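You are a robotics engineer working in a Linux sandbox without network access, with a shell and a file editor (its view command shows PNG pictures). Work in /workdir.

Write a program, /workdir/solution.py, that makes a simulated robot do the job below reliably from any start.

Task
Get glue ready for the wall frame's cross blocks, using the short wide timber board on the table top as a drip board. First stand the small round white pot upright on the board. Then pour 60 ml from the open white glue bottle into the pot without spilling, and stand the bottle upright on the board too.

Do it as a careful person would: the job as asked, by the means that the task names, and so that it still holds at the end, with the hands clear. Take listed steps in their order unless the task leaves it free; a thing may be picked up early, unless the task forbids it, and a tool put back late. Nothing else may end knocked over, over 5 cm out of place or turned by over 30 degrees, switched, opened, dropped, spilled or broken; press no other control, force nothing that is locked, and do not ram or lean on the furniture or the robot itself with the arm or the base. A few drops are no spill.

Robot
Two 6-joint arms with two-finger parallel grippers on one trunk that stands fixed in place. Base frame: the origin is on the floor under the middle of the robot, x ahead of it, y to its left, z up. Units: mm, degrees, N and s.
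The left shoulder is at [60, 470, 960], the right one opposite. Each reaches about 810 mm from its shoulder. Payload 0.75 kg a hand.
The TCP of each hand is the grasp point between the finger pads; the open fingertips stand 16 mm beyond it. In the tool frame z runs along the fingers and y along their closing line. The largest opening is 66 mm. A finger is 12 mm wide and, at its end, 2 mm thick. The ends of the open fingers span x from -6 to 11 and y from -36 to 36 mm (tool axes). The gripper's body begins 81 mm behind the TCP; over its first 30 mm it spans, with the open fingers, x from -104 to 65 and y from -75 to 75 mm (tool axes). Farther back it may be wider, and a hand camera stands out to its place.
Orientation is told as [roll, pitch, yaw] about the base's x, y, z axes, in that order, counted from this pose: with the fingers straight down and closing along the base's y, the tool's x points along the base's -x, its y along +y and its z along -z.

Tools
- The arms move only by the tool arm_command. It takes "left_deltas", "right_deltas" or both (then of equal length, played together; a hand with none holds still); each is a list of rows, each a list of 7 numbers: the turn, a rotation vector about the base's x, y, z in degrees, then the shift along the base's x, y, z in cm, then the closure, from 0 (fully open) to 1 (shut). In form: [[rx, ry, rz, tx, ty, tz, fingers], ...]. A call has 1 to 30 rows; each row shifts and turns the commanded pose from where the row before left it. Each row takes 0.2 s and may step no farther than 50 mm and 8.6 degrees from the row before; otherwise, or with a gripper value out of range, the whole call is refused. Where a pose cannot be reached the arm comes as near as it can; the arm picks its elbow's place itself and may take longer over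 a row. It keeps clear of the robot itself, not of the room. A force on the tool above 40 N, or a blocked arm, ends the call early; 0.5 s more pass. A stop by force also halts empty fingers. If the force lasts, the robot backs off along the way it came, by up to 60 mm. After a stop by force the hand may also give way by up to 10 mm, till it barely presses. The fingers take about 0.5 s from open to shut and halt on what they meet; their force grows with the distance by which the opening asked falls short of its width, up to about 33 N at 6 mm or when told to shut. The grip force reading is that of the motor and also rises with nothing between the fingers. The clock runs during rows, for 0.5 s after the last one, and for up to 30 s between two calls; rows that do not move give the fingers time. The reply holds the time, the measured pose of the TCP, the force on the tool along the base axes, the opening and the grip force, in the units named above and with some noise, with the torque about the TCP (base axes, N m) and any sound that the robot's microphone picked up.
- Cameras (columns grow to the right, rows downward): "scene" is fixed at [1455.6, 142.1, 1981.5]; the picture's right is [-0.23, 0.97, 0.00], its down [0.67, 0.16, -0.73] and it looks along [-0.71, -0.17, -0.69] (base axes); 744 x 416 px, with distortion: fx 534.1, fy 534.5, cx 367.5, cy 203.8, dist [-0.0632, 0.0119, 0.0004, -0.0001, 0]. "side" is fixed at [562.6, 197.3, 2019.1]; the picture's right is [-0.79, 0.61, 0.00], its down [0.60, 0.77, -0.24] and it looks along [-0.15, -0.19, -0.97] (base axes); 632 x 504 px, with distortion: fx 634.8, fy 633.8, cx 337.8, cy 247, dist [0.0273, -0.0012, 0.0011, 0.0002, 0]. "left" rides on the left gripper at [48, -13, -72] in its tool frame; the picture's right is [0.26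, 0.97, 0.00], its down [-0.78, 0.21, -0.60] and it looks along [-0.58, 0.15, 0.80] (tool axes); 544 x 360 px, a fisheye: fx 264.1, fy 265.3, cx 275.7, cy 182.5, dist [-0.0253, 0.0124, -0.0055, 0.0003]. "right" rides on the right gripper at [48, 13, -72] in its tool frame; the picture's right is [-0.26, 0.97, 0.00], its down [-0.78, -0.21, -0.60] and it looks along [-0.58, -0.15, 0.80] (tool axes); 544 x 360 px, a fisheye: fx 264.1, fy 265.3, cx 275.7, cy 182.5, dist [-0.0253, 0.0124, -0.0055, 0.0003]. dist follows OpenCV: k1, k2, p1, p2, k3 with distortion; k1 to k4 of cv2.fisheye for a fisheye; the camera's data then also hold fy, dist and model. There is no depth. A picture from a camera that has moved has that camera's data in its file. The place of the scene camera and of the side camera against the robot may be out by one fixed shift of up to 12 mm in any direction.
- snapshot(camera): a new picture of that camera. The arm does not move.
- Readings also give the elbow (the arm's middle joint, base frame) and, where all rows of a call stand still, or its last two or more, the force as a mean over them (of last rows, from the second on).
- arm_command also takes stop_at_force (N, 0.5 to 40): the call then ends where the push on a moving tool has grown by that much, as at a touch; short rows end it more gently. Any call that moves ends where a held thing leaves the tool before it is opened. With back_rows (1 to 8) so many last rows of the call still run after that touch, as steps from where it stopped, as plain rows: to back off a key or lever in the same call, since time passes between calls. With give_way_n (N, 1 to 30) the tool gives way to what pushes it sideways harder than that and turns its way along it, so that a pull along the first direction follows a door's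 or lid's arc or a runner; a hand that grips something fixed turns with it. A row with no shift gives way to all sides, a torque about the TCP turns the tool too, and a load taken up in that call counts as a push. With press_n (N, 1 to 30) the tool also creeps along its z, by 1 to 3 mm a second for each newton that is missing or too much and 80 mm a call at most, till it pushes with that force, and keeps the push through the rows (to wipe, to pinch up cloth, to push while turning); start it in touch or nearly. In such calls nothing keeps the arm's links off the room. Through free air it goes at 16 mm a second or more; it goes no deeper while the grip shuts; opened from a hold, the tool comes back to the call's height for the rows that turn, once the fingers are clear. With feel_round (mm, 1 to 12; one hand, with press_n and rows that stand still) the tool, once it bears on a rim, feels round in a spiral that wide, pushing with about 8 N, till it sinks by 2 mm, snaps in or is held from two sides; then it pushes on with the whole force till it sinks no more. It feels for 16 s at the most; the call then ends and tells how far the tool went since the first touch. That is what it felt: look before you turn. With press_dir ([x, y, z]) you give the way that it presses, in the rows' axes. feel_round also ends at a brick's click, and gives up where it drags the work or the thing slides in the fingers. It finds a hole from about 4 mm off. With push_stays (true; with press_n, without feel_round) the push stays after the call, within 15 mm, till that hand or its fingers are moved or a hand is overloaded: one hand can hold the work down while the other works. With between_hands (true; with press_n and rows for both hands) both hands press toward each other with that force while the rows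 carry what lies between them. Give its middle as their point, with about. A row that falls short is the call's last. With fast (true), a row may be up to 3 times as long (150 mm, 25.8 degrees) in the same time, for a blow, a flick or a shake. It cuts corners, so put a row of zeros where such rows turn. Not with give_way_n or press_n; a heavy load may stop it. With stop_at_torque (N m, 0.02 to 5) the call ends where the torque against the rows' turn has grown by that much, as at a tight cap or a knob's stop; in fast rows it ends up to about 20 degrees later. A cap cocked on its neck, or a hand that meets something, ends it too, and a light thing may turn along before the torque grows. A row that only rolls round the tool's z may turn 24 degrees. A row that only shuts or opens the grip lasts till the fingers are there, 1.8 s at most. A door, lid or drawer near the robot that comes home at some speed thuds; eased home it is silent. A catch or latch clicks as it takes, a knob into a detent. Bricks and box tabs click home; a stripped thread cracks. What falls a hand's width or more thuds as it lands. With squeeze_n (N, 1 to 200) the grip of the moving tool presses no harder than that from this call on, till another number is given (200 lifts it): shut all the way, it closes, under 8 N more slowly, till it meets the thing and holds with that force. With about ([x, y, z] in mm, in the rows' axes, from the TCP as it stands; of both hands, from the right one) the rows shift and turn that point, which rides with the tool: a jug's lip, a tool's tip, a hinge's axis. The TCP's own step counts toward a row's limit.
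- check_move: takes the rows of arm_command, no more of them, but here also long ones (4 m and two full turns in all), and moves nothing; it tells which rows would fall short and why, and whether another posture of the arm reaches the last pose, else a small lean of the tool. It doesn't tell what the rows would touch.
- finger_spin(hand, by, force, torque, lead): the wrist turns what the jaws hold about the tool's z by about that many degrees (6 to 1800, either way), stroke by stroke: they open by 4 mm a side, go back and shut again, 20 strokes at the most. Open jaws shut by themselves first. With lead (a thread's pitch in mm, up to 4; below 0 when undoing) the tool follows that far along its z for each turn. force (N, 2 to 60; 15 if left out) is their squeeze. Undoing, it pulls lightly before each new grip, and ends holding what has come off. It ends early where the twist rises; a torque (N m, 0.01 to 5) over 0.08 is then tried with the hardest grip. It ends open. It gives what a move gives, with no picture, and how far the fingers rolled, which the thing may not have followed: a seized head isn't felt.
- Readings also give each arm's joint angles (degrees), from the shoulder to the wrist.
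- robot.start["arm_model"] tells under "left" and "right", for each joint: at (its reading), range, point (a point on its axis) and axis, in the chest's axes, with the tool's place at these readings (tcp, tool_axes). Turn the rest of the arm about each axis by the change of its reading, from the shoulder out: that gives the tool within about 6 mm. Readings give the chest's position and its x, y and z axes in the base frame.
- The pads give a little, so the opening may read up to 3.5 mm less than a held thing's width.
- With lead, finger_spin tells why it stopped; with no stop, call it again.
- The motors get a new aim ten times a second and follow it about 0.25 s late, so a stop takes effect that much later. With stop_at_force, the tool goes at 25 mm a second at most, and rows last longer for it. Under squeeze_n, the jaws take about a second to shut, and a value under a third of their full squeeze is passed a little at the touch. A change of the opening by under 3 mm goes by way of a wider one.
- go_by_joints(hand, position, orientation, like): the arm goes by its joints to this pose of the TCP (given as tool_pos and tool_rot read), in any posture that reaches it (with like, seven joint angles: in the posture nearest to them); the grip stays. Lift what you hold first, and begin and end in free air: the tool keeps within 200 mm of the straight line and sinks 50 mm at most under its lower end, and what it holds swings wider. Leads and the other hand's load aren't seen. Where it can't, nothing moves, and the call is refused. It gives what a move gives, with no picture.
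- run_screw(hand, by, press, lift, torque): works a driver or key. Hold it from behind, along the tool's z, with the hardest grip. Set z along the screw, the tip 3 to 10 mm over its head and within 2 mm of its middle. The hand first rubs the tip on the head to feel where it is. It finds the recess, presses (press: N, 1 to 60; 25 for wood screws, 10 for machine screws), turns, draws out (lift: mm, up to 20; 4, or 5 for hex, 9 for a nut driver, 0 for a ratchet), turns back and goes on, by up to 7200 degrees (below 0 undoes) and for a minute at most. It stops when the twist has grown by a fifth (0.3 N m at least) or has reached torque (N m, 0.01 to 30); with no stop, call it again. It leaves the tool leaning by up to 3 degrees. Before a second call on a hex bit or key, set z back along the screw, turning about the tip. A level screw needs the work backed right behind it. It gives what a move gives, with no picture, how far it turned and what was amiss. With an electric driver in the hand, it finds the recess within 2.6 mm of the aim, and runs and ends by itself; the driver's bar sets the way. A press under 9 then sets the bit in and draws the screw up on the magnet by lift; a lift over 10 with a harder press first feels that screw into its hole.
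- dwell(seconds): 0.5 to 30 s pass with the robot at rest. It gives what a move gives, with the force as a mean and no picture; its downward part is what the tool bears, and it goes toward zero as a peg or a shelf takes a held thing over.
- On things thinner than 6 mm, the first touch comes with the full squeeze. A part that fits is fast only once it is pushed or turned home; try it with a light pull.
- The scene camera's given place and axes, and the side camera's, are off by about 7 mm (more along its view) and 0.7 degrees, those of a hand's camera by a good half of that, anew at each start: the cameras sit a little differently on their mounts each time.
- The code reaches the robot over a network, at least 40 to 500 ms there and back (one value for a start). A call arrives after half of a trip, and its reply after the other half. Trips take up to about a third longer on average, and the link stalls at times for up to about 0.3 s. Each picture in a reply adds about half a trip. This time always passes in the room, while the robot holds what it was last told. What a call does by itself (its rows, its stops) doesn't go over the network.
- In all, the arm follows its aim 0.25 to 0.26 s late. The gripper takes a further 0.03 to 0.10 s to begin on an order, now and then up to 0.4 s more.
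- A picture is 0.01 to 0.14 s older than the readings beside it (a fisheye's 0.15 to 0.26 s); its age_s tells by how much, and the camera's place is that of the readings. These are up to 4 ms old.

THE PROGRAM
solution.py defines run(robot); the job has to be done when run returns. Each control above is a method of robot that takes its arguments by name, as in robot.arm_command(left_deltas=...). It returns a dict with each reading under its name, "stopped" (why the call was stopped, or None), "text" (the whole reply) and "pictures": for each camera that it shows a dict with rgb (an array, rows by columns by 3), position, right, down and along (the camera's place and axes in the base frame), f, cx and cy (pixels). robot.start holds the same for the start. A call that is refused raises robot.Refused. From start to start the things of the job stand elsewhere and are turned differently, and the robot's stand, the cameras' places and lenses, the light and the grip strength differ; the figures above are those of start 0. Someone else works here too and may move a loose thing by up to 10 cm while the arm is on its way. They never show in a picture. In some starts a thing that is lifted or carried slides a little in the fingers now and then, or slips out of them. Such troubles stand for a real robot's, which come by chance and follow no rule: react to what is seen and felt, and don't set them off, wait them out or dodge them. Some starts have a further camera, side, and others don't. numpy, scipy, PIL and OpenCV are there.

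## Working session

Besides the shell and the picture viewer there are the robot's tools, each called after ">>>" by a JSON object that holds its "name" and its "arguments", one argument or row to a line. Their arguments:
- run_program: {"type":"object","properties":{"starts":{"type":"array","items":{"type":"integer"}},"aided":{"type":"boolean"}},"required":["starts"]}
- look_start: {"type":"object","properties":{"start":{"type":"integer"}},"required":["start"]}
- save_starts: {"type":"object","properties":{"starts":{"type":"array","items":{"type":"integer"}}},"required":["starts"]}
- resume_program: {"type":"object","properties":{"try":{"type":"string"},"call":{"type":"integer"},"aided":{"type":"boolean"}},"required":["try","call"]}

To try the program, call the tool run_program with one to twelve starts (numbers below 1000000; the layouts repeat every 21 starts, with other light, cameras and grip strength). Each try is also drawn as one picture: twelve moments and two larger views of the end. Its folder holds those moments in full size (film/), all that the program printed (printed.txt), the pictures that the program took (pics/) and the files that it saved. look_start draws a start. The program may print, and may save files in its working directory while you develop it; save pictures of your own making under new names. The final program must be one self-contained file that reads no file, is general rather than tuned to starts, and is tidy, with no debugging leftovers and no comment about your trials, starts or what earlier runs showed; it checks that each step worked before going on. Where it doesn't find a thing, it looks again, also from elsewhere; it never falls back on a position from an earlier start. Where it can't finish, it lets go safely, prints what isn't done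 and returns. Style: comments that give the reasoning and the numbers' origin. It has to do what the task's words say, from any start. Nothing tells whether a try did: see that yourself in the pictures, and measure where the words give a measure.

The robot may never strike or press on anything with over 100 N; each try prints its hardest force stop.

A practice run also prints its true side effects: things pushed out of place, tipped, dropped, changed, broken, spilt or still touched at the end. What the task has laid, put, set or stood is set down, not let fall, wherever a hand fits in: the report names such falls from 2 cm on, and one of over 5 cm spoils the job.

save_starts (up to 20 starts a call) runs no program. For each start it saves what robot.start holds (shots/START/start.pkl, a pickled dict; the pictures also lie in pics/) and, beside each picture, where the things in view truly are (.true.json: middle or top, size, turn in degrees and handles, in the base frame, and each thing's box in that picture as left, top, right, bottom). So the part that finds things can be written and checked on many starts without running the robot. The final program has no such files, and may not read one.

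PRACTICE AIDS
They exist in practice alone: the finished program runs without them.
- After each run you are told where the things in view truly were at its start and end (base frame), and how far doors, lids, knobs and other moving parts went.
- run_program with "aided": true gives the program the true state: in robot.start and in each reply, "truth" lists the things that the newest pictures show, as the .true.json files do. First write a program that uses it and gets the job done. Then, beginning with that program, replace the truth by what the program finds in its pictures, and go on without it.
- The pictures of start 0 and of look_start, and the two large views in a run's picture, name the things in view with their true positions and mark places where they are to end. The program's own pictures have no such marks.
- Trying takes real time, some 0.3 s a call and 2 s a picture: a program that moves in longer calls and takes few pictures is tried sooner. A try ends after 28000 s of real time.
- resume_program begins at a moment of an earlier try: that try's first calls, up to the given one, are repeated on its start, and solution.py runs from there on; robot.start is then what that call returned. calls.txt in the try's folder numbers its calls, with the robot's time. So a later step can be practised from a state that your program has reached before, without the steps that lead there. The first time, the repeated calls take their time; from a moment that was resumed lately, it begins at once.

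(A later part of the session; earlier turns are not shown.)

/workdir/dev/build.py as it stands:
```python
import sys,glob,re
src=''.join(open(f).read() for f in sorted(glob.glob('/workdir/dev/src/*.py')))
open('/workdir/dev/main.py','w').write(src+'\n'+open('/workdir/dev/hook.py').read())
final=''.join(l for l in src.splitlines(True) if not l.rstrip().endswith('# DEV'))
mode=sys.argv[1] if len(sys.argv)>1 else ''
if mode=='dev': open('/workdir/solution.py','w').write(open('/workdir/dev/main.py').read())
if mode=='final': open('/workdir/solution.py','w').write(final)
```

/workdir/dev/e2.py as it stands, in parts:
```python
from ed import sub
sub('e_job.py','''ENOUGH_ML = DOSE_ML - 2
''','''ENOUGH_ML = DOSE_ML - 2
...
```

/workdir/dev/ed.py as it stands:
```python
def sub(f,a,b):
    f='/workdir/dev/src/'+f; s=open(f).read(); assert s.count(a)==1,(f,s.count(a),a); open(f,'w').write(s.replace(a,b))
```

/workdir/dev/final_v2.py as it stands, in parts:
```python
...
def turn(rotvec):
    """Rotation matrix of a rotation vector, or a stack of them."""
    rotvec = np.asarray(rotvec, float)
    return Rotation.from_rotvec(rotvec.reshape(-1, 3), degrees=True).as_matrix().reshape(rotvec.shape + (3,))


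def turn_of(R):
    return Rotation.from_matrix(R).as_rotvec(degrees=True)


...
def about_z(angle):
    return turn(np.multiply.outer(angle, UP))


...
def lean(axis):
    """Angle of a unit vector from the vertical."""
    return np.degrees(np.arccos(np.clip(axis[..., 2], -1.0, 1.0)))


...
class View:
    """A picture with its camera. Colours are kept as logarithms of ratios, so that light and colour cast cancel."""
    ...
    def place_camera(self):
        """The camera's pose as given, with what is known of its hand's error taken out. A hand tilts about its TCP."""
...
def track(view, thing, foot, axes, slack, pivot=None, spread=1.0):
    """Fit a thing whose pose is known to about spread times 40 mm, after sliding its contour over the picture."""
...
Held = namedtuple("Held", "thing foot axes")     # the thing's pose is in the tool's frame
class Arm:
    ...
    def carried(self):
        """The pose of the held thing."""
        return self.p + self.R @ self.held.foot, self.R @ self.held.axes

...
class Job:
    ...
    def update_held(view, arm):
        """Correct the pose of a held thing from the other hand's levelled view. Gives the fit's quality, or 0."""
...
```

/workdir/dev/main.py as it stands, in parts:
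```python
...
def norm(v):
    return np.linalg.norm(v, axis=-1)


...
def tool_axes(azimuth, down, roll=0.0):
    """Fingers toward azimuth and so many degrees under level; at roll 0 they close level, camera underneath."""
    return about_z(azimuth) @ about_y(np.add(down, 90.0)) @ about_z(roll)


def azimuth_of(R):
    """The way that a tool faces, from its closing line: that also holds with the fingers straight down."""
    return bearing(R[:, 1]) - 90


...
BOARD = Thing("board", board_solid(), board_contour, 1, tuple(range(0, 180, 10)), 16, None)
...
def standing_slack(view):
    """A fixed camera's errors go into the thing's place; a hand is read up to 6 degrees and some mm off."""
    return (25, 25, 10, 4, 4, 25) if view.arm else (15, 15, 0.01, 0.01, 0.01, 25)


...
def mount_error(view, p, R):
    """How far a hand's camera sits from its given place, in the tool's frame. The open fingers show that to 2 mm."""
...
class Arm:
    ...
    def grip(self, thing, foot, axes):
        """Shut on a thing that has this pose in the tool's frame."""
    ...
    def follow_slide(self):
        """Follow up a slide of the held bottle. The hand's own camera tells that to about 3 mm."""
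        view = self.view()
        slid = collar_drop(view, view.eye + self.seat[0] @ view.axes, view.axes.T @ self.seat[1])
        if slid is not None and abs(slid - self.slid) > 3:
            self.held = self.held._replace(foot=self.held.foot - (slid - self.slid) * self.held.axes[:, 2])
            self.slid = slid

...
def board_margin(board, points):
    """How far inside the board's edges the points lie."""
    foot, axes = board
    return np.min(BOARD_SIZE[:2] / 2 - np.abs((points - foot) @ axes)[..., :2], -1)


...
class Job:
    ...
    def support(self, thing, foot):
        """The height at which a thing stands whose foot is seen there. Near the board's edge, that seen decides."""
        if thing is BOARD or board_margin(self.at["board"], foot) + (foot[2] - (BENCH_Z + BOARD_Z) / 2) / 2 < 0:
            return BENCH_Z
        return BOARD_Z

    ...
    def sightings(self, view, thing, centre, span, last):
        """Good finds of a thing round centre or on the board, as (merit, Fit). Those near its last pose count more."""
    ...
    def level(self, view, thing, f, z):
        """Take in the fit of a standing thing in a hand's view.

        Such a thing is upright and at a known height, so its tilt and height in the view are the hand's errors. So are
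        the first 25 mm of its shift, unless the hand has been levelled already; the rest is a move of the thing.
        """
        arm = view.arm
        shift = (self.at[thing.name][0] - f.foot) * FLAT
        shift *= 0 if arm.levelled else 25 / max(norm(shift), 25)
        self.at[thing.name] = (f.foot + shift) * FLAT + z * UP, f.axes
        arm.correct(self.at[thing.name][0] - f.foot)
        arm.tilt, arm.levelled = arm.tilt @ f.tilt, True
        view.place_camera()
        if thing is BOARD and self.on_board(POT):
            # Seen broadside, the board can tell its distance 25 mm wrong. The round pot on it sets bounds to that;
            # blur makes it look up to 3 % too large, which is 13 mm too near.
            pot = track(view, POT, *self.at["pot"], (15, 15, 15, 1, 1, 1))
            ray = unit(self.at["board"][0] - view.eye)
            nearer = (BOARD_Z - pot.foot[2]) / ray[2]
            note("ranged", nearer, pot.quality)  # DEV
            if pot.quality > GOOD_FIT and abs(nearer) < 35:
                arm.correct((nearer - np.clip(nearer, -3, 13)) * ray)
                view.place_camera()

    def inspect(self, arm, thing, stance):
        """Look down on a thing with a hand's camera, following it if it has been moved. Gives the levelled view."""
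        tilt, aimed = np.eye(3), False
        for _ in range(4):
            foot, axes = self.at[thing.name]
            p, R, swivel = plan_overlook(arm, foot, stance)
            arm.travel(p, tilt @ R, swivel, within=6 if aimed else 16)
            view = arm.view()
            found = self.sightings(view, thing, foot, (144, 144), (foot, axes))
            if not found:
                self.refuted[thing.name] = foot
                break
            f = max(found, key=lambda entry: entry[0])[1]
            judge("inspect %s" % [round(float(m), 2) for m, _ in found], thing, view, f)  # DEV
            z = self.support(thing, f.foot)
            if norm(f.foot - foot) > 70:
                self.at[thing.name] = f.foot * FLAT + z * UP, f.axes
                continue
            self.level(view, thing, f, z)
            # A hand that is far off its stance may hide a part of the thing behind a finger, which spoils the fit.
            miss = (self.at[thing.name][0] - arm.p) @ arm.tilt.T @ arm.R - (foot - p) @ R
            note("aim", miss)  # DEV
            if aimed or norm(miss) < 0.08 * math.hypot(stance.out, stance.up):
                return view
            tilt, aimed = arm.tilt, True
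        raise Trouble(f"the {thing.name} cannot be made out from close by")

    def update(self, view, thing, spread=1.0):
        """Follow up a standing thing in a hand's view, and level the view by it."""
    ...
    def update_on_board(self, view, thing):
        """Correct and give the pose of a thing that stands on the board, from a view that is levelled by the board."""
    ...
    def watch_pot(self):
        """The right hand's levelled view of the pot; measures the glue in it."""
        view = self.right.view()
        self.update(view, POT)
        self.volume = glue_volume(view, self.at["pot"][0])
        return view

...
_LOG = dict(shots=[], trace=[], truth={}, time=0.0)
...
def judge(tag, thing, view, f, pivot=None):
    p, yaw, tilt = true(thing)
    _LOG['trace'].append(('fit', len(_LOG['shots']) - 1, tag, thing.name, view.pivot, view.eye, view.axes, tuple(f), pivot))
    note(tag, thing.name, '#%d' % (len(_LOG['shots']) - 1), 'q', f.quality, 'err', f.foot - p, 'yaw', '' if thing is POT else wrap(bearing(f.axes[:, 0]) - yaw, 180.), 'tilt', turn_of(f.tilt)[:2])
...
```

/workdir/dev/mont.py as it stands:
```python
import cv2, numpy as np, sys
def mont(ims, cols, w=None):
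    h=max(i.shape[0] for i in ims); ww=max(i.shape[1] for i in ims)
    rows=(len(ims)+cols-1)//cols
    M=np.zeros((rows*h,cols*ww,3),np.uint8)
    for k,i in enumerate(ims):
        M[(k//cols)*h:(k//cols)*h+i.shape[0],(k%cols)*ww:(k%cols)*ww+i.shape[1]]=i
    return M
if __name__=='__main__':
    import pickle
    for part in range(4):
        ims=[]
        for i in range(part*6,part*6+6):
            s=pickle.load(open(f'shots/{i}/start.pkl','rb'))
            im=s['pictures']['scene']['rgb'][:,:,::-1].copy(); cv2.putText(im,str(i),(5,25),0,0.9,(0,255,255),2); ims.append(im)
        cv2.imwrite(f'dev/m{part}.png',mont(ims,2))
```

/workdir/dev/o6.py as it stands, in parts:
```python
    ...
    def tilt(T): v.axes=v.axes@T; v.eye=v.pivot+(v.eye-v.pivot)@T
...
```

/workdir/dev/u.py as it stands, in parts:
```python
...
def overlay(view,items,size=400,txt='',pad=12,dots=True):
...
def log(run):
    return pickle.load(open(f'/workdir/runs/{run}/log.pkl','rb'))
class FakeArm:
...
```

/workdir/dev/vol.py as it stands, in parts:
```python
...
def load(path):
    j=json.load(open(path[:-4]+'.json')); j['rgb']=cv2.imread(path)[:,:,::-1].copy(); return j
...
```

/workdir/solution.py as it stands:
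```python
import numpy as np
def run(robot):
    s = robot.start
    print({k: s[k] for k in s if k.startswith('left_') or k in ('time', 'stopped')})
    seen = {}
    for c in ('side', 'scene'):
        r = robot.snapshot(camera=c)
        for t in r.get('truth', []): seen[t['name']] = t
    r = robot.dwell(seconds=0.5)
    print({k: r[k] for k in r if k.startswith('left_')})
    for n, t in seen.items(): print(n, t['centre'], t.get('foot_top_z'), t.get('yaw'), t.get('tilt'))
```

>>> {"name": "resume_program", "arguments": {
  "try": "052_start309",
  "call": 155,
  "aided": true
}}

```text
start 309: the program ran to its end; ended at 244 s after 3 calls; force stops 0; side effects: glue bottle is still touched; picture: runs/053_start309/film.png
truly, at the start (base frame, mm): glue pot middle [523.0, -407.0, 923.0], turned 57.0 degrees; dusty timber offcut middle [595.0, -114.0, 919.0], turned 155.0 degrees; glue bottle middle [521.0, 188.0, 984.0], turned -11.0 degrees
truly, at the end (base frame, mm): glue pot middle [580.0, -87.0, 961.0], turned 73.0 degrees; dusty timber offcut middle [595.0, -114.0, 919.0], turned 155.0 degrees; glue bottle middle [603.0, 31.0, 1066.0], turned -20.0 degrees; glue bottle cap middle [700.0, 250.0, 908.0], turned -90.0 degrees; paint brush middle [835.0, -309.0, 907.0], turned -55.0 degrees
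truly, parts that move: clamp screw turns from 0 (shut) to 5400 (open) degrees: 0 at the start, 0 to 0 on the way, 0 at the end; clamp pad slides from 0 (shut) to 60 (open) mm: 0 at the start, 0 to 0 on the way, 0 at the end
{'stopped': None, 'time': 242.8, 'left_tool_pos': [624.0, 34.0, 1072.4], 'left_tool_rot': [3.6, -84.8, -24.9], 'left_contact_force': [13.1, -13.1, -5.3], 'left_moment': [0.04, -0.02, -0.08], 'left_gripper_width': 40.2, 'left_finger_force': 26.6, 'left_joint angles': [43.9, 38.4, 0.0, 64.7, -107.0, 23.6, 110.3], 'left_elbow': [228.6, 310.9, 1156.2]}
{'left_tool_pos': [624.0, 34.2, 1072.7], 'left_tool_rot': [3.6, -84.8, -24.8], 'left_contact_force': [12.2, -12.3, -5.1], 'left_mean force': [12.73, -11.91, -5.6], 'left_moment': [0.07, 0.0, -0.1], 'left_gripper_width': 40.2, 'left_finger_force': 27.1, 'left_joint angles': [43.9, 38.3, 0.0, 64.7, -107.0, 23.6, 110.3], 'left_elbow': [228.6, 310.9, 1156.2]}
glue pot [580.0, -87.0, 961.0] [938.0, 983.0] 73.0 0
dusty timber offcut [595.0, -114.0, 919.0] [900.0, 938.0] 155.0 0
glue bottle [603.0, 31.0, 1066.0] [980.0, 1151.0] -20.0 2
glue bottle cap [700.0, 250.0, 908.0] [900.0, 916.0] -90.0 0
paint brush [835.0, -309.0, 907.0] [900.0, 913.0] -55.0 0
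```

>>> {"name": "resume_program", "arguments": {
  "try": "052_start309",
  "call": 156,
  "aided": true
}}

```text
start 309: the program ran to its end; ended at 247 s after 3 calls; force stops 0; side effects: glue bottle is still touched; picture: runs/054_start309/film.png
truly, at the start (base frame, mm): glue pot middle [523.0, -407.0, 923.0], turned 57.0 degrees; dusty timber offcut middle [595.0, -114.0, 919.0], turned 155.0 degrees; glue bottle middle [521.0, 188.0, 984.0], turned -11.0 degrees
truly, at the end (base frame, mm): glue pot middle [580.0, -87.0, 961.0], turned 73.0 degrees; dusty timber offcut middle [595.0, -114.0, 919.0], turned 155.0 degrees; glue bottle middle [484.0, -62.0, 1023.0], turned -30.0 degrees; glue bottle cap middle [700.0, 250.0, 908.0], turned -90.0 degrees; paint brush middle [835.0, -309.0, 907.0], turned -55.0 degrees
{'stopped': None, 'time': 246.2, 'left_tool_pos': [503.6, -62.1, 1033.9], 'left_tool_rot': [-88.7, -86.0, 56.5], 'left_contact_force': [3.2, -2.4, 5.1], 'left_moment': [0.14, 0.28, -0.22], 'left_gripper_width': 40.3, 'left_finger_force': 26.1, 'left_joint angles': [57.2, 38.4, 0.0, 75.9, -131.3, 34.2, 140.8], 'left_elbow': [187.3, 273.5, 1156.6]}
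{'left_tool_pos': [503.4, -62.1, 1033.9], 'left_tool_rot': [-90.2, -86.1, 58.1], 'left_contact_force': [2.5, -1.6, 5.5], 'left_mean force': [2.3, -2.01, 5.17], 'left_moment': [0.15, 0.3, -0.2], 'left_gripper_width': 40.3, 'left_finger_force': 26.9, 'left_joint angles': [57.2, 38.5, 0.0, 75.9, -131.4, 34.4, 140.8], 'left_elbow': [187.3, 273.5, 1156.6]}
glue pot [580.0, -87.0, 961.0] [938.0, 983.0] 73.0 0
dusty timber offcut [595.0, -114.0, 919.0] [900.0, 938.0] 155.0 0
glue bottle [485.0, -62.0, 1023.0] [937.0, 1109.0] -30.0 4
glue bottle cap [700.0, 250.0, 908.0] [900.0, 916.0] -90.0 0
paint brush [835.0, -309.0, 907.0] [900.0, 913.0] -55.0 0
```

>>> {"name": "resume_program", "arguments": {
  "try": "052_start309",
  "call": 159,
  "aided": true
}}

```text
start 309: the program ran to its end; ended at 250 s after 3 calls; force stops 0; side effects: glue bottle is still touched; picture: runs/055_start309/film.png
truly, at the start (base frame, mm): glue pot middle [523.0, -407.0, 923.0], turned 57.0 degrees; dusty timber offcut middle [595.0, -114.0, 919.0], turned 155.0 degrees; glue bottle middle [521.0, 188.0, 984.0], turned -11.0 degrees
truly, at the end (base frame, mm): glue pot middle [580.0, -87.0, 961.0], turned 73.0 degrees; dusty timber offcut middle [595.0, -114.0, 919.0], turned 155.0 degrees; glue bottle middle [484.0, -63.0, 1023.0], turned -31.0 degrees; glue bottle cap middle [700.0, 250.0, 908.0], turned -90.0 degrees; paint brush middle [835.0, -309.0, 907.0], turned -55.0 degrees
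{'stopped': None, 'time': 249.1, 'left_tool_pos': [502.4, -62.5, 1033.8], 'left_tool_rot': [-96.3, -86.3, 64.0], 'left_contact_force': [-0.3, 0.3, 13.4], 'left_moment': [-0.12, -0.22, 0.3], 'left_gripper_width': 40.3, 'left_finger_force': 25.9, 'left_joint angles': [57.3, 38.5, 0.0, 76.1, -132.2, 34.8, 141.4], 'left_elbow': [187.3, 273.5, 1156.6]}
{'left_tool_pos': [502.4, -63.0, 1033.6], 'left_tool_rot': [-95.8, -86.3, 63.2], 'left_contact_force': [1.0, -2.2, 13.8], 'left_mean force': [0.02, -1.25, 13.53], 'left_moment': [-0.1, -0.22, 0.33], 'left_gripper_width': 40.2, 'left_finger_force': 26.6, 'left_joint angles': [57.2, 38.5, 0.0, 76.1, -132.6, 34.6, 141.6], 'left_elbow': [187.3, 273.5, 1156.6]}
glue pot [580.0, -87.0, 961.0] [938.0, 983.0] 73.0 0
dusty timber offcut [595.0, -114.0, 919.0] [900.0, 938.0] 155.0 0
glue bottle [484.0, -62.0, 1023.0] [937.0, 1109.0] -30.0 3
glue bottle cap [700.0, 250.0, 908.0] [900.0, 916.0] -90.0 0
paint brush [835.0, -309.0, 907.0] [900.0, 913.0] -55.0 0
```

>>> {"name": "resume_program", "arguments": {
  "try": "052_start309",
  "call": 176,
  "aided": true
}}

```text
start 309: the program ran to its end; ended at 290 s after 3 calls; force stops 0; side effects: basket offcut was pushed out of place; glue bottle is still touched; picture: runs/056_start309/film.png
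truly, at the start (base frame, mm): glue pot middle [523.0, -407.0, 923.0], turned 57.0 degrees; dusty timber offcut middle [595.0, -114.0, 919.0], turned 155.0 degrees; glue bottle middle [521.0, 188.0, 984.0], turned -11.0 degrees
truly, at the end (base frame, mm): glue pot middle [566.0, -165.0, 961.0], turned 96.0 degrees; dusty timber offcut middle [591.0, -185.0, 919.0], turned 179.0 degrees; glue bottle middle [475.0, -83.0, 999.0], turned -33.0 degrees; glue bottle cap middle [700.0, 250.0, 908.0], turned -90.0 degrees; clamp screw middle [822.0, -425.0, 910.0], turned to 0.0 degrees (shut 0.0, open 5400.0); paint brush middle [835.0, -309.0, 907.0], turned -55.0 degrees
truly, parts that move: clamp screw turns from 0 (shut) to 5400 (open) degrees: 0 at the start, 0 to 0 on the way, 0 at the end
{'stopped': None, 'time': 288.5, 'left_tool_pos': [493.7, -83.7, 1009.6], 'left_tool_rot': [-76.2, -86.2, 42.0], 'left_contact_force': [-9.1, 17.8, 2.2], 'left_moment': [0.13, 0.0, 0.07], 'left_gripper_width': 40.1, 'left_finger_force': 25.4, 'left_joint angles': [58.7, 42.3, 0.0, 73.2, -132.1, 34.1, 141.6], 'left_elbow': [189.3, 259.5, 1140.6]}
{'left_tool_pos': [493.5, -84.1, 1009.8], 'left_tool_rot': [-77.0, -86.2, 42.8], 'left_contact_force': [-8.1, 15.5, 1.9], 'left_mean force': [-8.89, 16.0, 1.59], 'left_moment': [0.1, -0.11, 0.19], 'left_gripper_width': 40.1, 'left_finger_force': 26.2, 'left_joint angles': [58.7, 42.3, 0.0, 73.1, -132.2, 34.1, 141.7], 'left_elbow': [189.3, 259.5, 1140.6]}
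glue pot [566.0, -165.0, 961.0] [938.0, 983.0] 96.0 0
dusty timber offcut [591.0, -184.0, 919.0] [900.0, 938.0] 179.0 0
glue bottle [475.0, -83.0, 999.0] [914.0, 1084.0] -33.0 2
glue bottle cap [700.0, 250.0, 908.0] [900.0, 916.0] -90.0 0
clamp screw [822.0, -425.0, 910.0] None None None
paint brush [835.0, -309.0, 907.0] [900.0, 913.0] -55.0 0
```

```bash
cd /workdir/dev && cp final_v2.py ../solution.py && cat > lab3.py <<'E'
from u import *
from vol import load
from scipy.spatial.transform import Rotation
j=load('../runs/052_start309/pics/181_right.png')
a=FakeArm(np.array(j['position'])+90*np.array(j['along'])); v=M.View(j,a)
board=np.array([595,-114,900.]),M.about_z(155.)
for _ in range(2):
    f=M.track(v,M.BOARD,*board,(25,25,10,4,4,6),spread=1.5)
    a.error=a.error+board[0]-f.foot; a.p=a.p+board[0]-f.foot; a.tilt=a.tilt@f.tilt; v.place_camera(); print('board',f.quality,f.foot-board[0],M.turn_of(f.tilt))
pot=M.track(v,M.POT,np.array([580,-87,938.]),np.eye(3),(15,15,15,1,1,1)); print('pot',pot.quality,pot.foot)
R=Rotation.from_euler('xyz',[3.6,-84.8,-24.9],degrees=True).as_matrix()@M.FINGERS_DOWN
true=np.array([603,31,980.]); ax=M.about_z(-20.)
rng=np.random.default_rng(0); ims=[]
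class A: pass
for k in range(16):
    d=rng.normal(0,10,3)*(k>0); T=M.turn(rng.normal(0,3,3)*(k>0))
    arm=A(); arm.p=true+92*M.UP+d; arm.R=R; arm.error=np.zeros(3)
    arm.held=M.Held(M.BOTTLE,R.T@T@(-92*M.UP),R.T@T@ax)
    arm.carried=lambda arm=arm:(arm.p+arm.R@arm.held.foot,arm.R@arm.held.axes)
    def correct(s,arm=arm): arm.p=arm.p+s; arm.error=s
    arm.correct=correct
    M.note=lambda *a:None
    q=M.Job.update_held(v,arm); p,X=arm.carried()
    print(k,d,'q %.2f'%q,p-true,'lean %.1f'%M.lean(X[:,2]))
    if k<8: ims.append(overlay(v,[(M.BOTTLE,p,X)],380,'%d q%.2f'%(k,q),pad=25))
cv2.imwrite('v.png',mont(ims,4))
E
python3 lab3.py
```

```text
board 0.3913044657803605 [  2.8 -12.5   2.2] [ 7.1 -2.9  0. ]
board 0.43746023626609665 [  8.8 -25.5  12.8] [3.  1.3 0. ]
pot 0.45835538058165787 [584.  -88.9 954.1]
0 [ 0. -0.  0.] q 0.43 [15.  -0.7  8.5] lean 2.6
1 [13.   9.5 -7. ] q 0.43 [15.7  0.5  7.2] lean 2.2
2 [-23.3  -2.2 -12.5] q 0.43 [15.  -0.7  8.4] lean 2.5
3 [ 4.1 10.4 -1.3] q 0.43 [15.3 -0.2  8.3] lean 2.5
4 [ 9.   0.9 -7.4] q 0.43 [15.4 -0.1  7.8] lean 2.3
5 [-10.1  -2.1  -1.6] q 0.43 [14.8 -1.2  8.8] lean 2.7
6 [-6.5 -1.3  7.8] q 0.43 [14.6 -1.8  9.7] lean 3.0
7 [13.5  7.8  2.6] q 0.43 [15.4 -0.3  7.8] lean 2.2
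8 [18.  13.2  3.6] q 0.43 [15.7  0.4  7.3] lean 2.2
9 [-12.9   4.    4.3] q 0.43 [14.9 -0.8  8.8] lean 2.8
10 [ -4.4 -11.7  17.4] q 0.43 [14.4 -2.   9.5] lean 2.9
11 [15.8 13.2  6.3] q 0.43 [15.7  0.3  7.2] lean 2.1
12 [10.  -6.2 18.2] q 0.43 [14.8 -1.6  9.1] lean 2.6
13 [ 0.5 20.   1.9] q 0.43 [15.6  0.7  7.3] lean 2.3
14 [-12.8   6.3   5.8] q 0.43 [14.8 -1.4  9.3] lean 2.9
15 [-2.9 15.7 -4.3] q 0.43 [15.5  0.1  7.5] lean 2.2
```

View /workdir/dev/v.png

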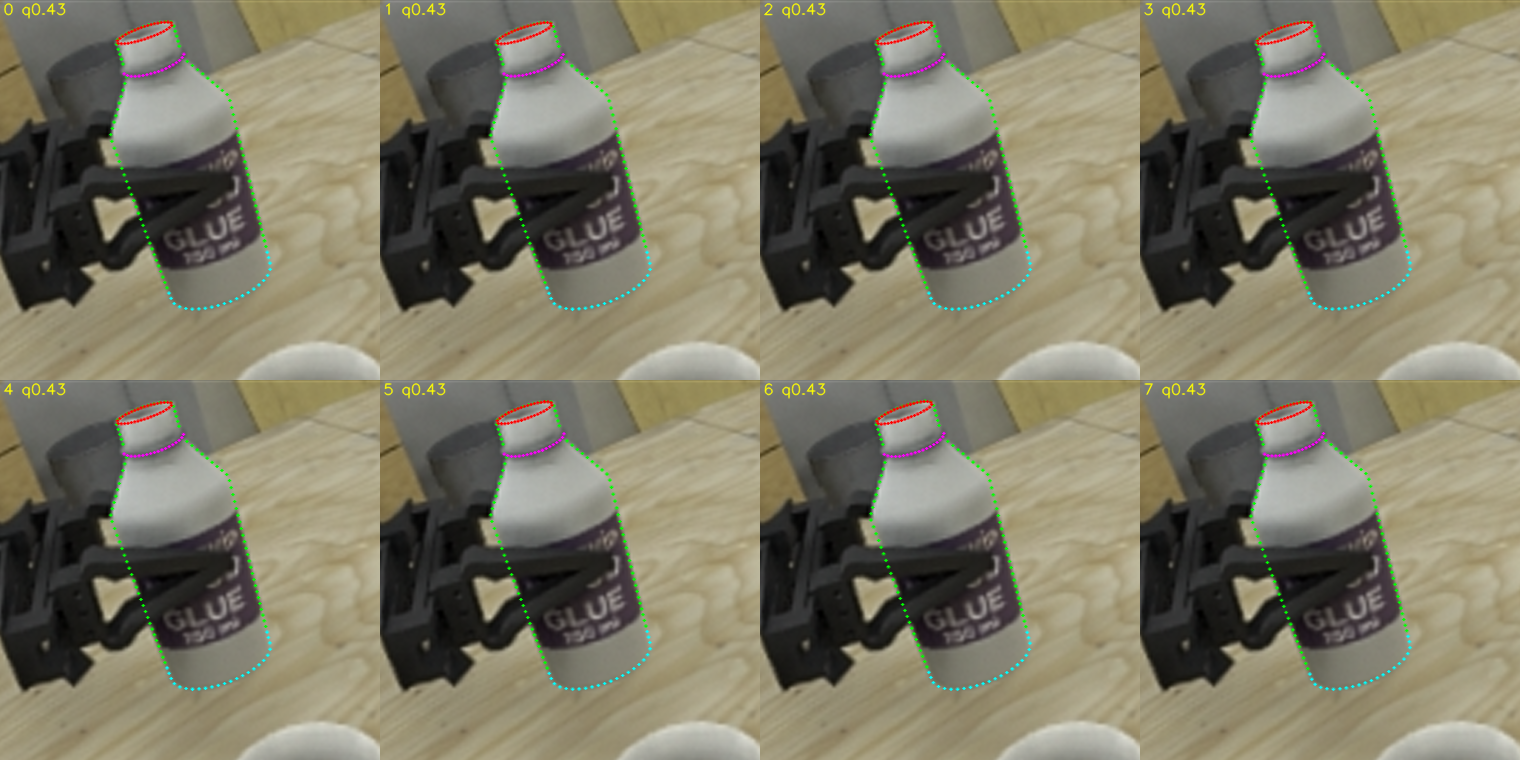

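```bash
cd /workdir/dev && python3 build.py dev; cat ../runs/052_start309/pics/181_right.json
```

```text
{"position": [474.2, -360.9, 1275.3], "right": [0.7178, -0.6516, -0.2453], "down": [-0.6322, -0.4625, -0.6216], "along": [0.2916, 0.6013, -0.744], "f": 264.1, "cx": 275.7, "cy": 182.5, "fy": 265.3, "dist": [-0.0253, 0.0124, -0.0055, 0.0003], "model": "fisheye", "age_s": 0.236}
```

>>> {"name": "run_program", "arguments": {
  "starts": [309],
  "aided": true
}}

```text
start 309: the program ran to its end; ended at 276 s after 183 calls; force stops 0; side effects: none; picture: runs/057_start309/film.png
truly, at the start (base frame, mm): glue pot middle [523.0, -407.0, 923.0], turned 57.0 degrees; dusty timber offcut middle [595.0, -114.0, 919.0], turned 155.0 degrees; glue bottle middle [521.0, 188.0, 984.0], turned -11.0 degrees
truly, at the end (base frame, mm): glue pot middle [580.0, -88.0, 961.0], turned 100.0 degrees; dusty timber offcut middle [595.0, -114.0, 919.0], turned 155.0 degrees; glue bottle middle [494.0, -107.0, 1022.0], turned -33.0 degrees
truly, parts that move: clamp screw turns from 0 (shut) to 5400 (open) degrees: 0 at the start, 0 to 0 on the way, 0 at the end; clamp pad slides from 0 (shut) to 60 (open) mm: 0 at the start, 0 to 0 on the way, 0 at the end
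Trouble: the pot is not where it was.
Done: pot and bottle stand on the board, with 60 ml of glue in the pot.
```

```bash
cd /workdir/dev && cp final_v2.py ../solution.py; grep -n "mount" ../runs/057_start309/notes.txt; grep -v "update pot\|pulse" ../runs/057_start309/notes.txt | cut -c1-175 | awk -F'[][]' '$2>135' | grep -v "held 0,0 bottle #[4-7][0-9] q 0.[45]" | awk '/ roll /{r++; if(r>2) next} /collar/{c++; if(c>4&&c<18) next} {print}'
```

```text
1:[0] mount [-3.  2.  6.] 0.95
2:[0] mount [-1.  2.  2.] 0.96
[143] update bottle #24 q 0.48 err [13.2  2.8  0.9] yaw -1.19 tilt [-2.4 -4. ]
[145] update bottle #25 q 0.49 err [7.  9.6 8.4] yaw -0.01 tilt [0. 1.]
[150] width 40.7
[150] collar -6.0 -1.0 0.45
[152] collar -6.0 -1.0 0.44
[161] inspect [0.52, 0.52] pot #28 q 0.55 err [ 25.9 -35.5  18.3] yaw  tilt [7.4 2.5]
[161] aim [ 11.6  20.7 -21.3]
[163] inspect [0.78, 0.77] pot #29 q 0.55 err [ 24.9 -19.1   4.9] yaw  tilt [ 1.2 -0.3]
[163] aim [ 6.8 11.8 -2. ]
[163] collar -6.0 -1.0 0.45
[168] collar -6.0 -1.0 0.44
[173] held -7,0 bottle #33 q 0.52 err [65.3 51.5 13.5] yaw -7.55 tilt [-2.3 -3.6]
[173] roll 62.0 tilt 61.26 62 mouth [  4.3 -19.8   0. ] error [ 11.5 -14.7  -4.9] str 597.14 ml 0.0
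[177] held 0,0 bottle #35 q 0.46 err [59.1 57.7 17.7] yaw -7.63 tilt [ 1.9 -1.3]
[177] roll 62.0 tilt 62.34 62 mouth [3.2 0.8 0. ] error [ 16.2 -11.5  -2.7] str 580.31 ml 0.0
[179] held 0,0 bottle #37 q 0.5 err [62.5 61.6 22.6] yaw -7.73 tilt [-0.1 -0.6]
[183] held 0,0 bottle #39 q 0.47 err [64.8 62.7 23.8] yaw -6.76 tilt [-0.1 -0.4]
[193] runs at 87.85 87 ml 1.0
[196] ML 17.82 depth 88.13 mouth [ 4.2 -1.7  0. ]
[202] ML 51.42 depth 90.43 mouth [ 1.8 -3.1  0. ]
[207] ML 50.43 depth 89.8 mouth [ 3.  -2.3  0. ]
[211] collar -7.0 -1.0 0.51
[211] ML 51.23 depth 90.54 mouth [ 2.3 -2.7  0. ]
[216] collar -7.0 -1.0 0.51
[216] ML 53.57 depth 91.18 mouth [ 1.9 -3.1  0. ]
[220] collar -7.0 -1.0 0.51
[220] ML 55.83 depth 91.58 mouth [ 1.1 -3.6  0. ]
[224] collar -7.0 -1.0 0.51
[224] ML 59.7 depth 91.82 mouth [ 1.6 -3.1  0. ]
[236] inspect [0.35, 0.34] board #66 q 0.44 err [ 16.8 -34.5  10.4] yaw -5.0 tilt [ 9.6 -1. ]
[236] ranged 17.73 0.45
[236] aim [45.8 13.6 -2.4]
[239] inspect [0.47, 0.47, 0.47, 0.46] board #67 q 0.45 err [ 26.4 -19.    5.2] yaw -4.83 tilt [ 1.2 -0.6]
[239] ranged 10.82 0.46
[239] aim [12.4 15.2  8. ]
[239] on board pot #67 q 0.46 err [15.2 -6.3  9.2] yaw  tilt [-1.   0.3]
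[239] collar -7.0 -1.0 0.45
[239] set_down [-134.8 -111.5  -13.7] lean 8.96 3 slant 0.0 error [ 15.4 -12.   -1.3] margin 37.5 stretch 546.49
[245] collar -7.0 -1.0 0.46
[245] update board #70 q 0.41 err [ 12.3 -11.3  -0.4] yaw -4.51 tilt [-0.1  0.1]
[245] ranged 9.55 0.42
[245] held 7,0 bottle #70 q 0.39 err [ 5.7 10.8  4. ] yaw -1.49 tilt [-1.   2.8]
[245] set_down [ 30.1 -17.7  -0.2] lean 8.77 9 slant 0.0 error [-3.6  0.4 -4.7] margin 37.5 stretch 558.73
[248] collar -7.0 -1.0 0.45
[248] update board #72 q 0.42 err [ 12.3 -10.9  -0.1] yaw -4.5 tilt [-0.   0.1]
[248] ranged 6.56 0.37
[248] set_down [1.4 1.9 3.8] lean 0.93 2 slant 0.0 error [-3.5 -0.9 -8.2] margin 37.5 stretch 557.5
[255] touch at 1.36 6.98 [-0.1 -0.3  0.1  0.  -0.1 -0.2]
[259] update board #73 q 0.41 err [ 13.3 -11.3  -0.2] yaw -4.54 tilt [-0.1  0.1]
[259] ranged 7.45 0.39
[259] on board bottle #73 q 0.46 err [12.4  3.4  3.3] yaw -0.88 tilt [-0.6 -0.2]
[259] STANDS bottle spare 5.35 true margin 33.66
[276] located board [6.6 9.3 0. ] [0.32, 0.32, 0.18, 0.38, 0.38]
[276] located pot [ 8.1 10.3  0. ] [0.19, 0.32, 0.31, 0.15, 0.73, 0.73]
[276] located bottle [6.1 9.1 0. ] [0.47, 0.46, 0.62, 0.62]
```

```bash
cd /workdir/dev && cat > rp.py <<'E'
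from u import *
from vol import load
from scipy.spatial.transform import Rotation
D='../runs/052_start309/pics/'
L=log('057_start309'); CAM={}
for s in L['shots'][:4]:
    if s['cam'] in('left','right'):
        c=s['cam']; R=Rotation.from_euler('xyz',s['r'][c+'_tool_rot'],degrees=True).as_matrix()@M.FINGERS_DOWN; P=s['pic']
        CAM[c]=(np.array(P['position'])-s['r'][c+'_tool_pos'])@R, np.array([P['right'],P['down'],P['along']])@R
class RArm(M.Arm):
    def __init__(s,side):
        s.side=side; s.error=np.zeros(3); s.tilt=np.eye(3); s.shoulder=np.zeros(3); s.mount=np.zeros(3); s.held=None; s.slid=0.; s.width=40.; s.squeeze=26; s.trusted=True
        s.go('000_'+side); s.mount=M.mount_error(M.View(s.pic),s.p,s.R)
    def go(s,n):
        s.pic=load(D+n+'.png'); A=np.array([s.pic[k] for k in('right','down','along')]); o,At=CAM[s.side]
        u,_,vt=np.linalg.svd(A.T@At); s.R=u@vt; s.p=np.array(s.pic['position'])-s.R@o+s.error; s.levelled=False
    def view(s): return M.View(s.pic,s)
    def open_to(s,w): pass
    def reset(s): s.correct(-s.error); s.tilt=np.eye(3)
class RJob(M.Job):
    def __init__(s): s.right,s.left=RArm('right'),RArm('left'); s.at={}; s.refuted={}
    def look(s,arm,thing,n):
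        arm.go(n); view=arm.view(); foot,axes=s.at[thing.name]
        found=s.sightings(view,thing,foot,(144,144),(foot,axes)); f=max(found,key=lambda e:e[0])[1]
        M.judge('inspect %s'%[round(float(m),2) for m,_ in found],thing,view,f); s.level(view,thing,f,s.support(thing,f.foot)); return view
T=lambda c,z,y:dict(centre=c,foot_top_z=[z,0],yaw=y,tilt=0)
M._LOG['truth']={'glue pot':T([580,-87],938,0),'dusty timber offcut':T([595,-114],900,155),'glue bottle':T([521,188],900,-11)}
J=RJob(); l,r=J.left,J.right
J.at={'board':(np.array([601.6,-104.7,900]),M.about_z(155.)),'pot':(np.array([588,-77,938.]),np.eye(3)),'bottle':(np.array([527,197,900.]),M.about_z(-11.))}
J.look(l,M.BOTTLE,'081_left')
l.reset(); l.go('088_left'); J.update(l.view(),M.BOTTLE,1.7); l.go('090_left'); J.update(l.view(),M.BOTTLE,0.5); l.go('094_left')
R=l.tilt.T@l.R; az=M.azimuth_of(R); R=M.tool_axes(az,round((M.lean(R[:,2])-90)/5)*5.)
l.grip(M.BOTTLE,(J.at['bottle'][0]-l.p)@R*[1,0,1],R.T@M.about_z(az)); J.at.pop('bottle'); print('held',l.held.foot,l.error)
J.look(r,M.POT,'101_right'); J.look(r,M.POT,'103_right')
for a,b in zip((110,115,118,123,126,130,133,136,139,142,146,153,158,164,169,174),(111,116,119,124,127,131,134,137,140,143,147,154,159,165,170,175)):
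    l.go('%d_left'%a); M.note=lambda *a:None; l.follow_slide(); r.go('%d_right'%b); v=J.watch_pot(); q=J.update_held(v,l)
    if a in(110,115,130,146,174): print(a,'q %.2f'%q,'slid',l.slid,'held',l.held.foot,l.held.axes[:,2]*100,'err',l.error)
M.note=lambda *a:print(*a)
M._LOG['truth']['glue bottle']=T([603,31],980,-20)
r.reset(); v=J.look(r,M.BOARD,'181_right'); print('right error',r.error,M.turn_of(r.tilt)); J.update_on_board(v,M.POT)
l.go('182_left'); l.follow_slide(); p,X=l.carried(); print('before',p,M.lean(X[:,2]),M.board_margin(J.at['board'],p)); ims=[overlay(v,[(M.BOTTLE,p,X)],500,'before',pad=40)]
q=J.update_held(v,l); p,X=l.carried(); print('after',q,p,M.lean(X[:,2]),l.error,l.held.foot); ims.append(overlay(v,[(M.BOTTLE,p,X)],500,'after',pad=40))
ims.append(overlay(v,[(M.BOARD,*J.at['board']),(M.POT,*J.at['pot'])],500,'board'))
cv2.imwrite('v.png',mont(ims,3))
E
python3 rp.py
```

```text
[0] mount [-3.  2.  6.] 0.95
[0] mount [-1.  2.  2.] 0.96
[0] inspect [0.43, 0.43] bottle #-1 q 0.37 err [-6.3 -9.3 -5.7] yaw -3.69 tilt [-2.4  3.2]
[0] update bottle #-1 q 0.48 err [13.   3.   2.8] yaw -1.89 tilt [-2.3 -3.7]
[0] update bottle #-1 q 0.49 err [7.4 6.8 7.2] yaw -0.69 tilt [-0.3  0.4]
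[0] width 40.0
[0] collar -7.0 -1.0 0.25
held [85.6  0.   3.6] [ -8.4   8.2 -10. ]
[0] inspect [0.53, 0.52] pot #-1 q 0.56 err [ 25.2 -34.7  17.4] yaw  tilt [7.7 2.7]
[0] inspect [0.78, 0.77] pot #-1 q 0.55 err [ 22.9 -19.7   6.6] yaw  tilt [ 0.8 -0.4]
110 q 0.52 slid 0.0 held [83.9  0.  17.2] [-97.   -0.4 -24.5] err [  8.4 -22.3  -0.6]
115 q 0.49 slid 0.0 held [83.9  2.3 17.1] [-97.   -3.  -24.3] err [ 10.7 -21.6  -0.3]
130 q 0.43 slid 0.0 held [83.7  2.5 18.2] [-96.6  -3.4 -25.5] err [ 10.6 -21.8  -1.2]
146 q 0.42 slid 0.0 held [83.7  2.6 18.2] [-96.6  -3.6 -25.6] err [ 10.5 -23.    0.3]
174 q 0.37 slid 0.0 held [83.6  2.7 18.4] [-96.6  -3.8 -25.7] err [ 10.7 -22.7  -0.1]
inspect [0.32, 0.45, 0.44] board #-1 q 0.3883824394758191 err [  9.7 -12.4  -1.9] yaw -6.157412345324104 tilt [ 7.3 -2.4]
ranged 38.676517446483906 0.4638416436809492
right error [-3.1 21.7  1.9] [ 7.3 -2.4  0. ]
on board pot #-1 q 0.438298909076727 err [ 15.3 -15.   24.5] yaw  tilt [2.  0.7]
collar -8.0 -1.0 0.30712298
before [643.9   9.7 985.5] 9.885306961611908 -49.81637747140245
held 0,0 bottle #-1 q 0.4328121729215162 err [ 37.2 -11.8  31.6] yaw -1.203271961870243 tilt [ 6.5 11.9]
after 0.4328121729215162 [ 628.1   25.9 1012.7] 5.175847271653915 [ 12.6 -16.2  27. ] [85.5  5.2 -1.6]
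```

View /workdir/dev/v.png

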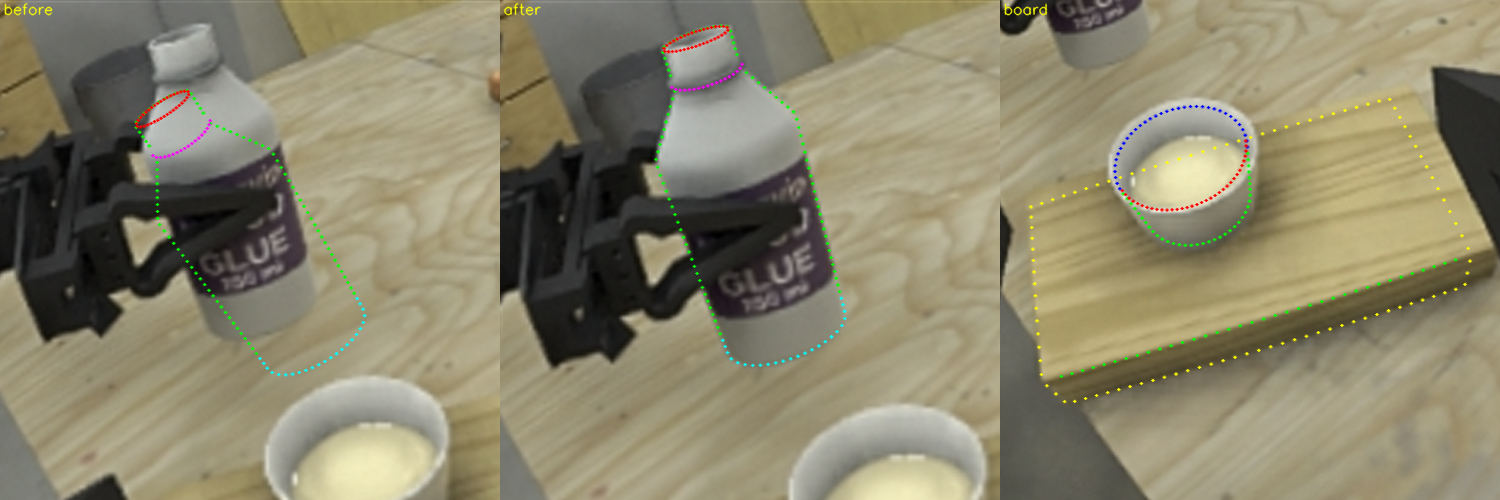

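```bash
cd /workdir/dev && cp main.py main_v10.py && cat > bl0.py <<'E'
# collect right-hand board views in which the pot stands on the board and the bottle is held upright or stands
from u import *
import os
from scipy.spatial.transform import Rotation
cases=[]
for run in sorted(os.listdir('../runs')):
    if run<'045' or not os.path.exists(f'../runs/{run}/log.pkl'): continue
    L=log(run); mounts=[e[2][1] for e in L['trace'] if e[0]=='note' and e[2][0]=='mount']
    ks=[e[1] for e in L['trace'] if e[0]=='fit' and e[3]=='board' and e[2].startswith('inspect') and L['shots'][e[1]]['cam']=='right']
    ks=[k for k in ks if k-1 not in ks]
    for k in ks:
        s=L['shots'][k]; T=s['truth']
        if T['glue pot']['foot_top_z'][0]!=938 or T['glue bottle']['tilt']>12 or np.hypot(*(np.array(T['glue bottle']['centre'])-T['glue pot']['centre'])[:2])>170: continue
        R=Rotation.from_euler('xyz',s['r']['right_tool_rot'],degrees=True).as_matrix()@M.FINGERS_DOWN
        cases.append(dict(run=run,k=k,pic=s['pic'],p=np.array(s['r']['right_tool_pos']),R=R,mount=mounts[0],T=T))
pickle.dump(cases,open('bl.pkl','wb')); print(len(cases))
E
python3 bl0.py
cat > bl1.py <<'E'
import sys,importlib,pickle,numpy as np,cv2
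np.set_printoptions(precision=1,suppress=True,linewidth=200)
name,part=sys.argv[1],int(sys.argv[2]); M=importlib.import_module(name); notes=[]
M.note=lambda *a:notes.append(a); M.judge=lambda *a:None
class A(M.Arm):
    def __init__(s,c,pic): s.p,s.R,s.mount,s.pic=c['p'].copy(),c['R'],c['mount'],pic; s.error=np.zeros(3); s.shoulder=np.array([60,-470,960.]); s.tilt=np.eye(3); s.levelled=False; s.inward=1; s.looks=0
    def travel(s,*a,**k):
        s.looks+=1
        if s.looks>1: raise StopIteration
    def view(s): s.v=M.View(s.pic,s); return s.v
class J(M.Job):
    def __init__(s): s.at={}; s.refuted={}
tp=lambda t:(np.array([*t['centre'][:2],t['foot_top_z'][0]]),M.about_z(t['yaw']))
out=[]
for i,c in list(enumerate(pickle.load(open('bl.pkl','rb'))))[part::2]:
    for n in range(3):
        rng=np.random.default_rng(100*i+n); pic=dict(c['pic']); pic['rgb']=cv2.imdecode(pic['rgb'],1)
        E=M.turn(rng.normal(0,3.0,3)*(n>0)); d=rng.normal(0,9,3)*(n>0)
        for k in('right','down','along'): pic[k]=E@np.array(pic[k])
        pic['position']=c['p']+d+E@(np.array(pic['position'])-c['p'])
        arm=A(c,pic); arm.p=arm.p+d; arm.R=E@arm.R; j=J(); off=rng.normal(0,6,3)*M.FLAT
        B,P,G=(tp(c['T'][k]) for k in('dusty timber offcut','glue pot','glue bottle'))
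        j.at={'board':(B[0]+off,B[1]),'pot':(P[0]+off,np.eye(3))}; notes.clear()
        try: j.inspect(arm,M.BOARD,M.BOARD_LOOK)
        except StopIteration: pass
        except M.Trouble: out.append((c['run'],n,*[np.nan]*7)); continue
        v=arm.v; off=j.at['board'][0]-B[0]; Z=j.at['board'][1]@B[1].T
        if Z[0,0]<0: Z=Z@M.about_z(180.)
        at=lambda p:j.at['board'][0]+Z@(p-B[0])
        f=M.track(v,M.BOTTLE,at(G[0]),Z@G[1],(12,12,12,5,5,8),at(G[0])+90*M.UP); pv=at(G[0])+90*M.UP
        e=(pv+f.tilt@(f.foot-pv)-at(G[0]))@j.at['board'][1]
        rg=[x[1] for x in notes if x[0]=='ranged']
        out.append((c['run'],n,f.quality,*e,rg[0],rg[-1],M.norm(M.turn_of(arm.tilt))))
pickle.dump(out,open(f'bl_{name}_{part}.pkl','wb'))
E
cat > bl2.py <<'E'
import sys,pickle,numpy as np
np.set_printoptions(precision=1,suppress=True,linewidth=200)
for name in sys.argv[1:]:
    o=sum((pickle.load(open(f'bl_{name}_{p}.pkl','rb')) for p in(0,1)),[]); A=np.array([r[2:] for r in o]); ok=A[:,0]>0.3; B=A[ok]
    print(name,len(A),'not found',np.isnan(A[:,0]).sum(),'bottle seen',ok.sum(),'mean',B[:,1:4].mean(0),'sd',B[:,1:4].std(0),'z>15:',(B[:,3]>15).sum(),'z<-15:',(B[:,3]<-15).sum(),'xy>20:',(np.hypot(B[:,1],B[:,2])>20).sum(),'ranged',np.percentile(B[:,5],[0,5,50,95,100]))
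    for r in o:
        if r[2]>0.3 and (abs(r[5])>15 or np.hypot(r[3],r[4])>25): print('   ',r[:2],np.array(r[3:]))
E
time (python3 bl1.py main_v10 0 & python3 bl1.py main_v10 1; wait); python3 bl2.py main_v10
```

```text
66
main_v10 198 not found 0 bottle seen 196 mean [ 2.1 -0.8  4.4] sd [5.1 4.5 5.8] z>15: 4 z<-15: 0 xy>20: 0 ranged [-15.5   3.    9.9  16.   40.3]
    ('047_start225', 1) [ 2.2  8.5 34.8 39.6 39.6  8.1]
    ('048_start241', 2) [ 12.7  -7.9  55.9 -15.5 -15.5   7.4]
    ('045_start204', 2) [ 8.   8.7 34.  40.3 40.3  8.8]
    ('048_start246', 2) [ 5.6  8.6 33.5 39.3 39.3  8. ]
real	3m28.260s
user	6m39.858s
sys	0m7.990s
```

```bash
cd /workdir/dev && python3 - <<'E'
from ed import sub
sub('e_job.py','''            # Seen broadside, the board can tell its distance 25 mm wrong.''','''            # Seen broadside, the board can tell its distance 40 mm wrong.''')
sub('e_job.py','''abs(nearer) < 35:''','''abs(nearer) < 65:''')
sub('e_job.py','''            self.level(view, thing, f, z)
            # A hand that''','''            self.level(view, thing, f, z)
            if thing is BOARD:      # from a hand that is far off, the fit can settle short of the board's faint ends
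                self.level(view, thing, track(view, thing, *self.at["board"], standing_slack(view)), z)
            # A hand that''')
E
python3 build.py; cp main.py main_v11.py; time (python3 bl1.py main_v11 0 & python3 bl1.py main_v11 1; wait); python3 bl2.py main_v10 main_v11
```

```text
main_v10 198 not found 0 bottle seen 196 mean [ 2.1 -0.8  4.4] sd [5.1 4.5 5.8] z>15: 4 z<-15: 0 xy>20: 0 ranged [-15.5   3.    9.9  16.   40.3]
    ('047_start225', 1) [ 2.2  8.5 34.8 39.6 39.6  8.1]
    ('048_start241', 2) [ 12.7  -7.9  55.9 -15.5 -15.5   7.4]
    ('045_start204', 2) [ 8.   8.7 34.  40.3 40.3  8.8]
    ('048_start246', 2) [ 5.6  8.6 33.5 39.3 39.3  8. ]
main_v11 198 not found 0 bottle seen 198 mean [ 1.8 -1.   3.9] sd [5.  4.3 2.2] z>15: 0 z<-15: 0 xy>20: 0 ranged [-8.4  4.6 10.9 16.5 17.7]
real	3m25.589s
user	6m38.886s
sys	0m9.017s
```

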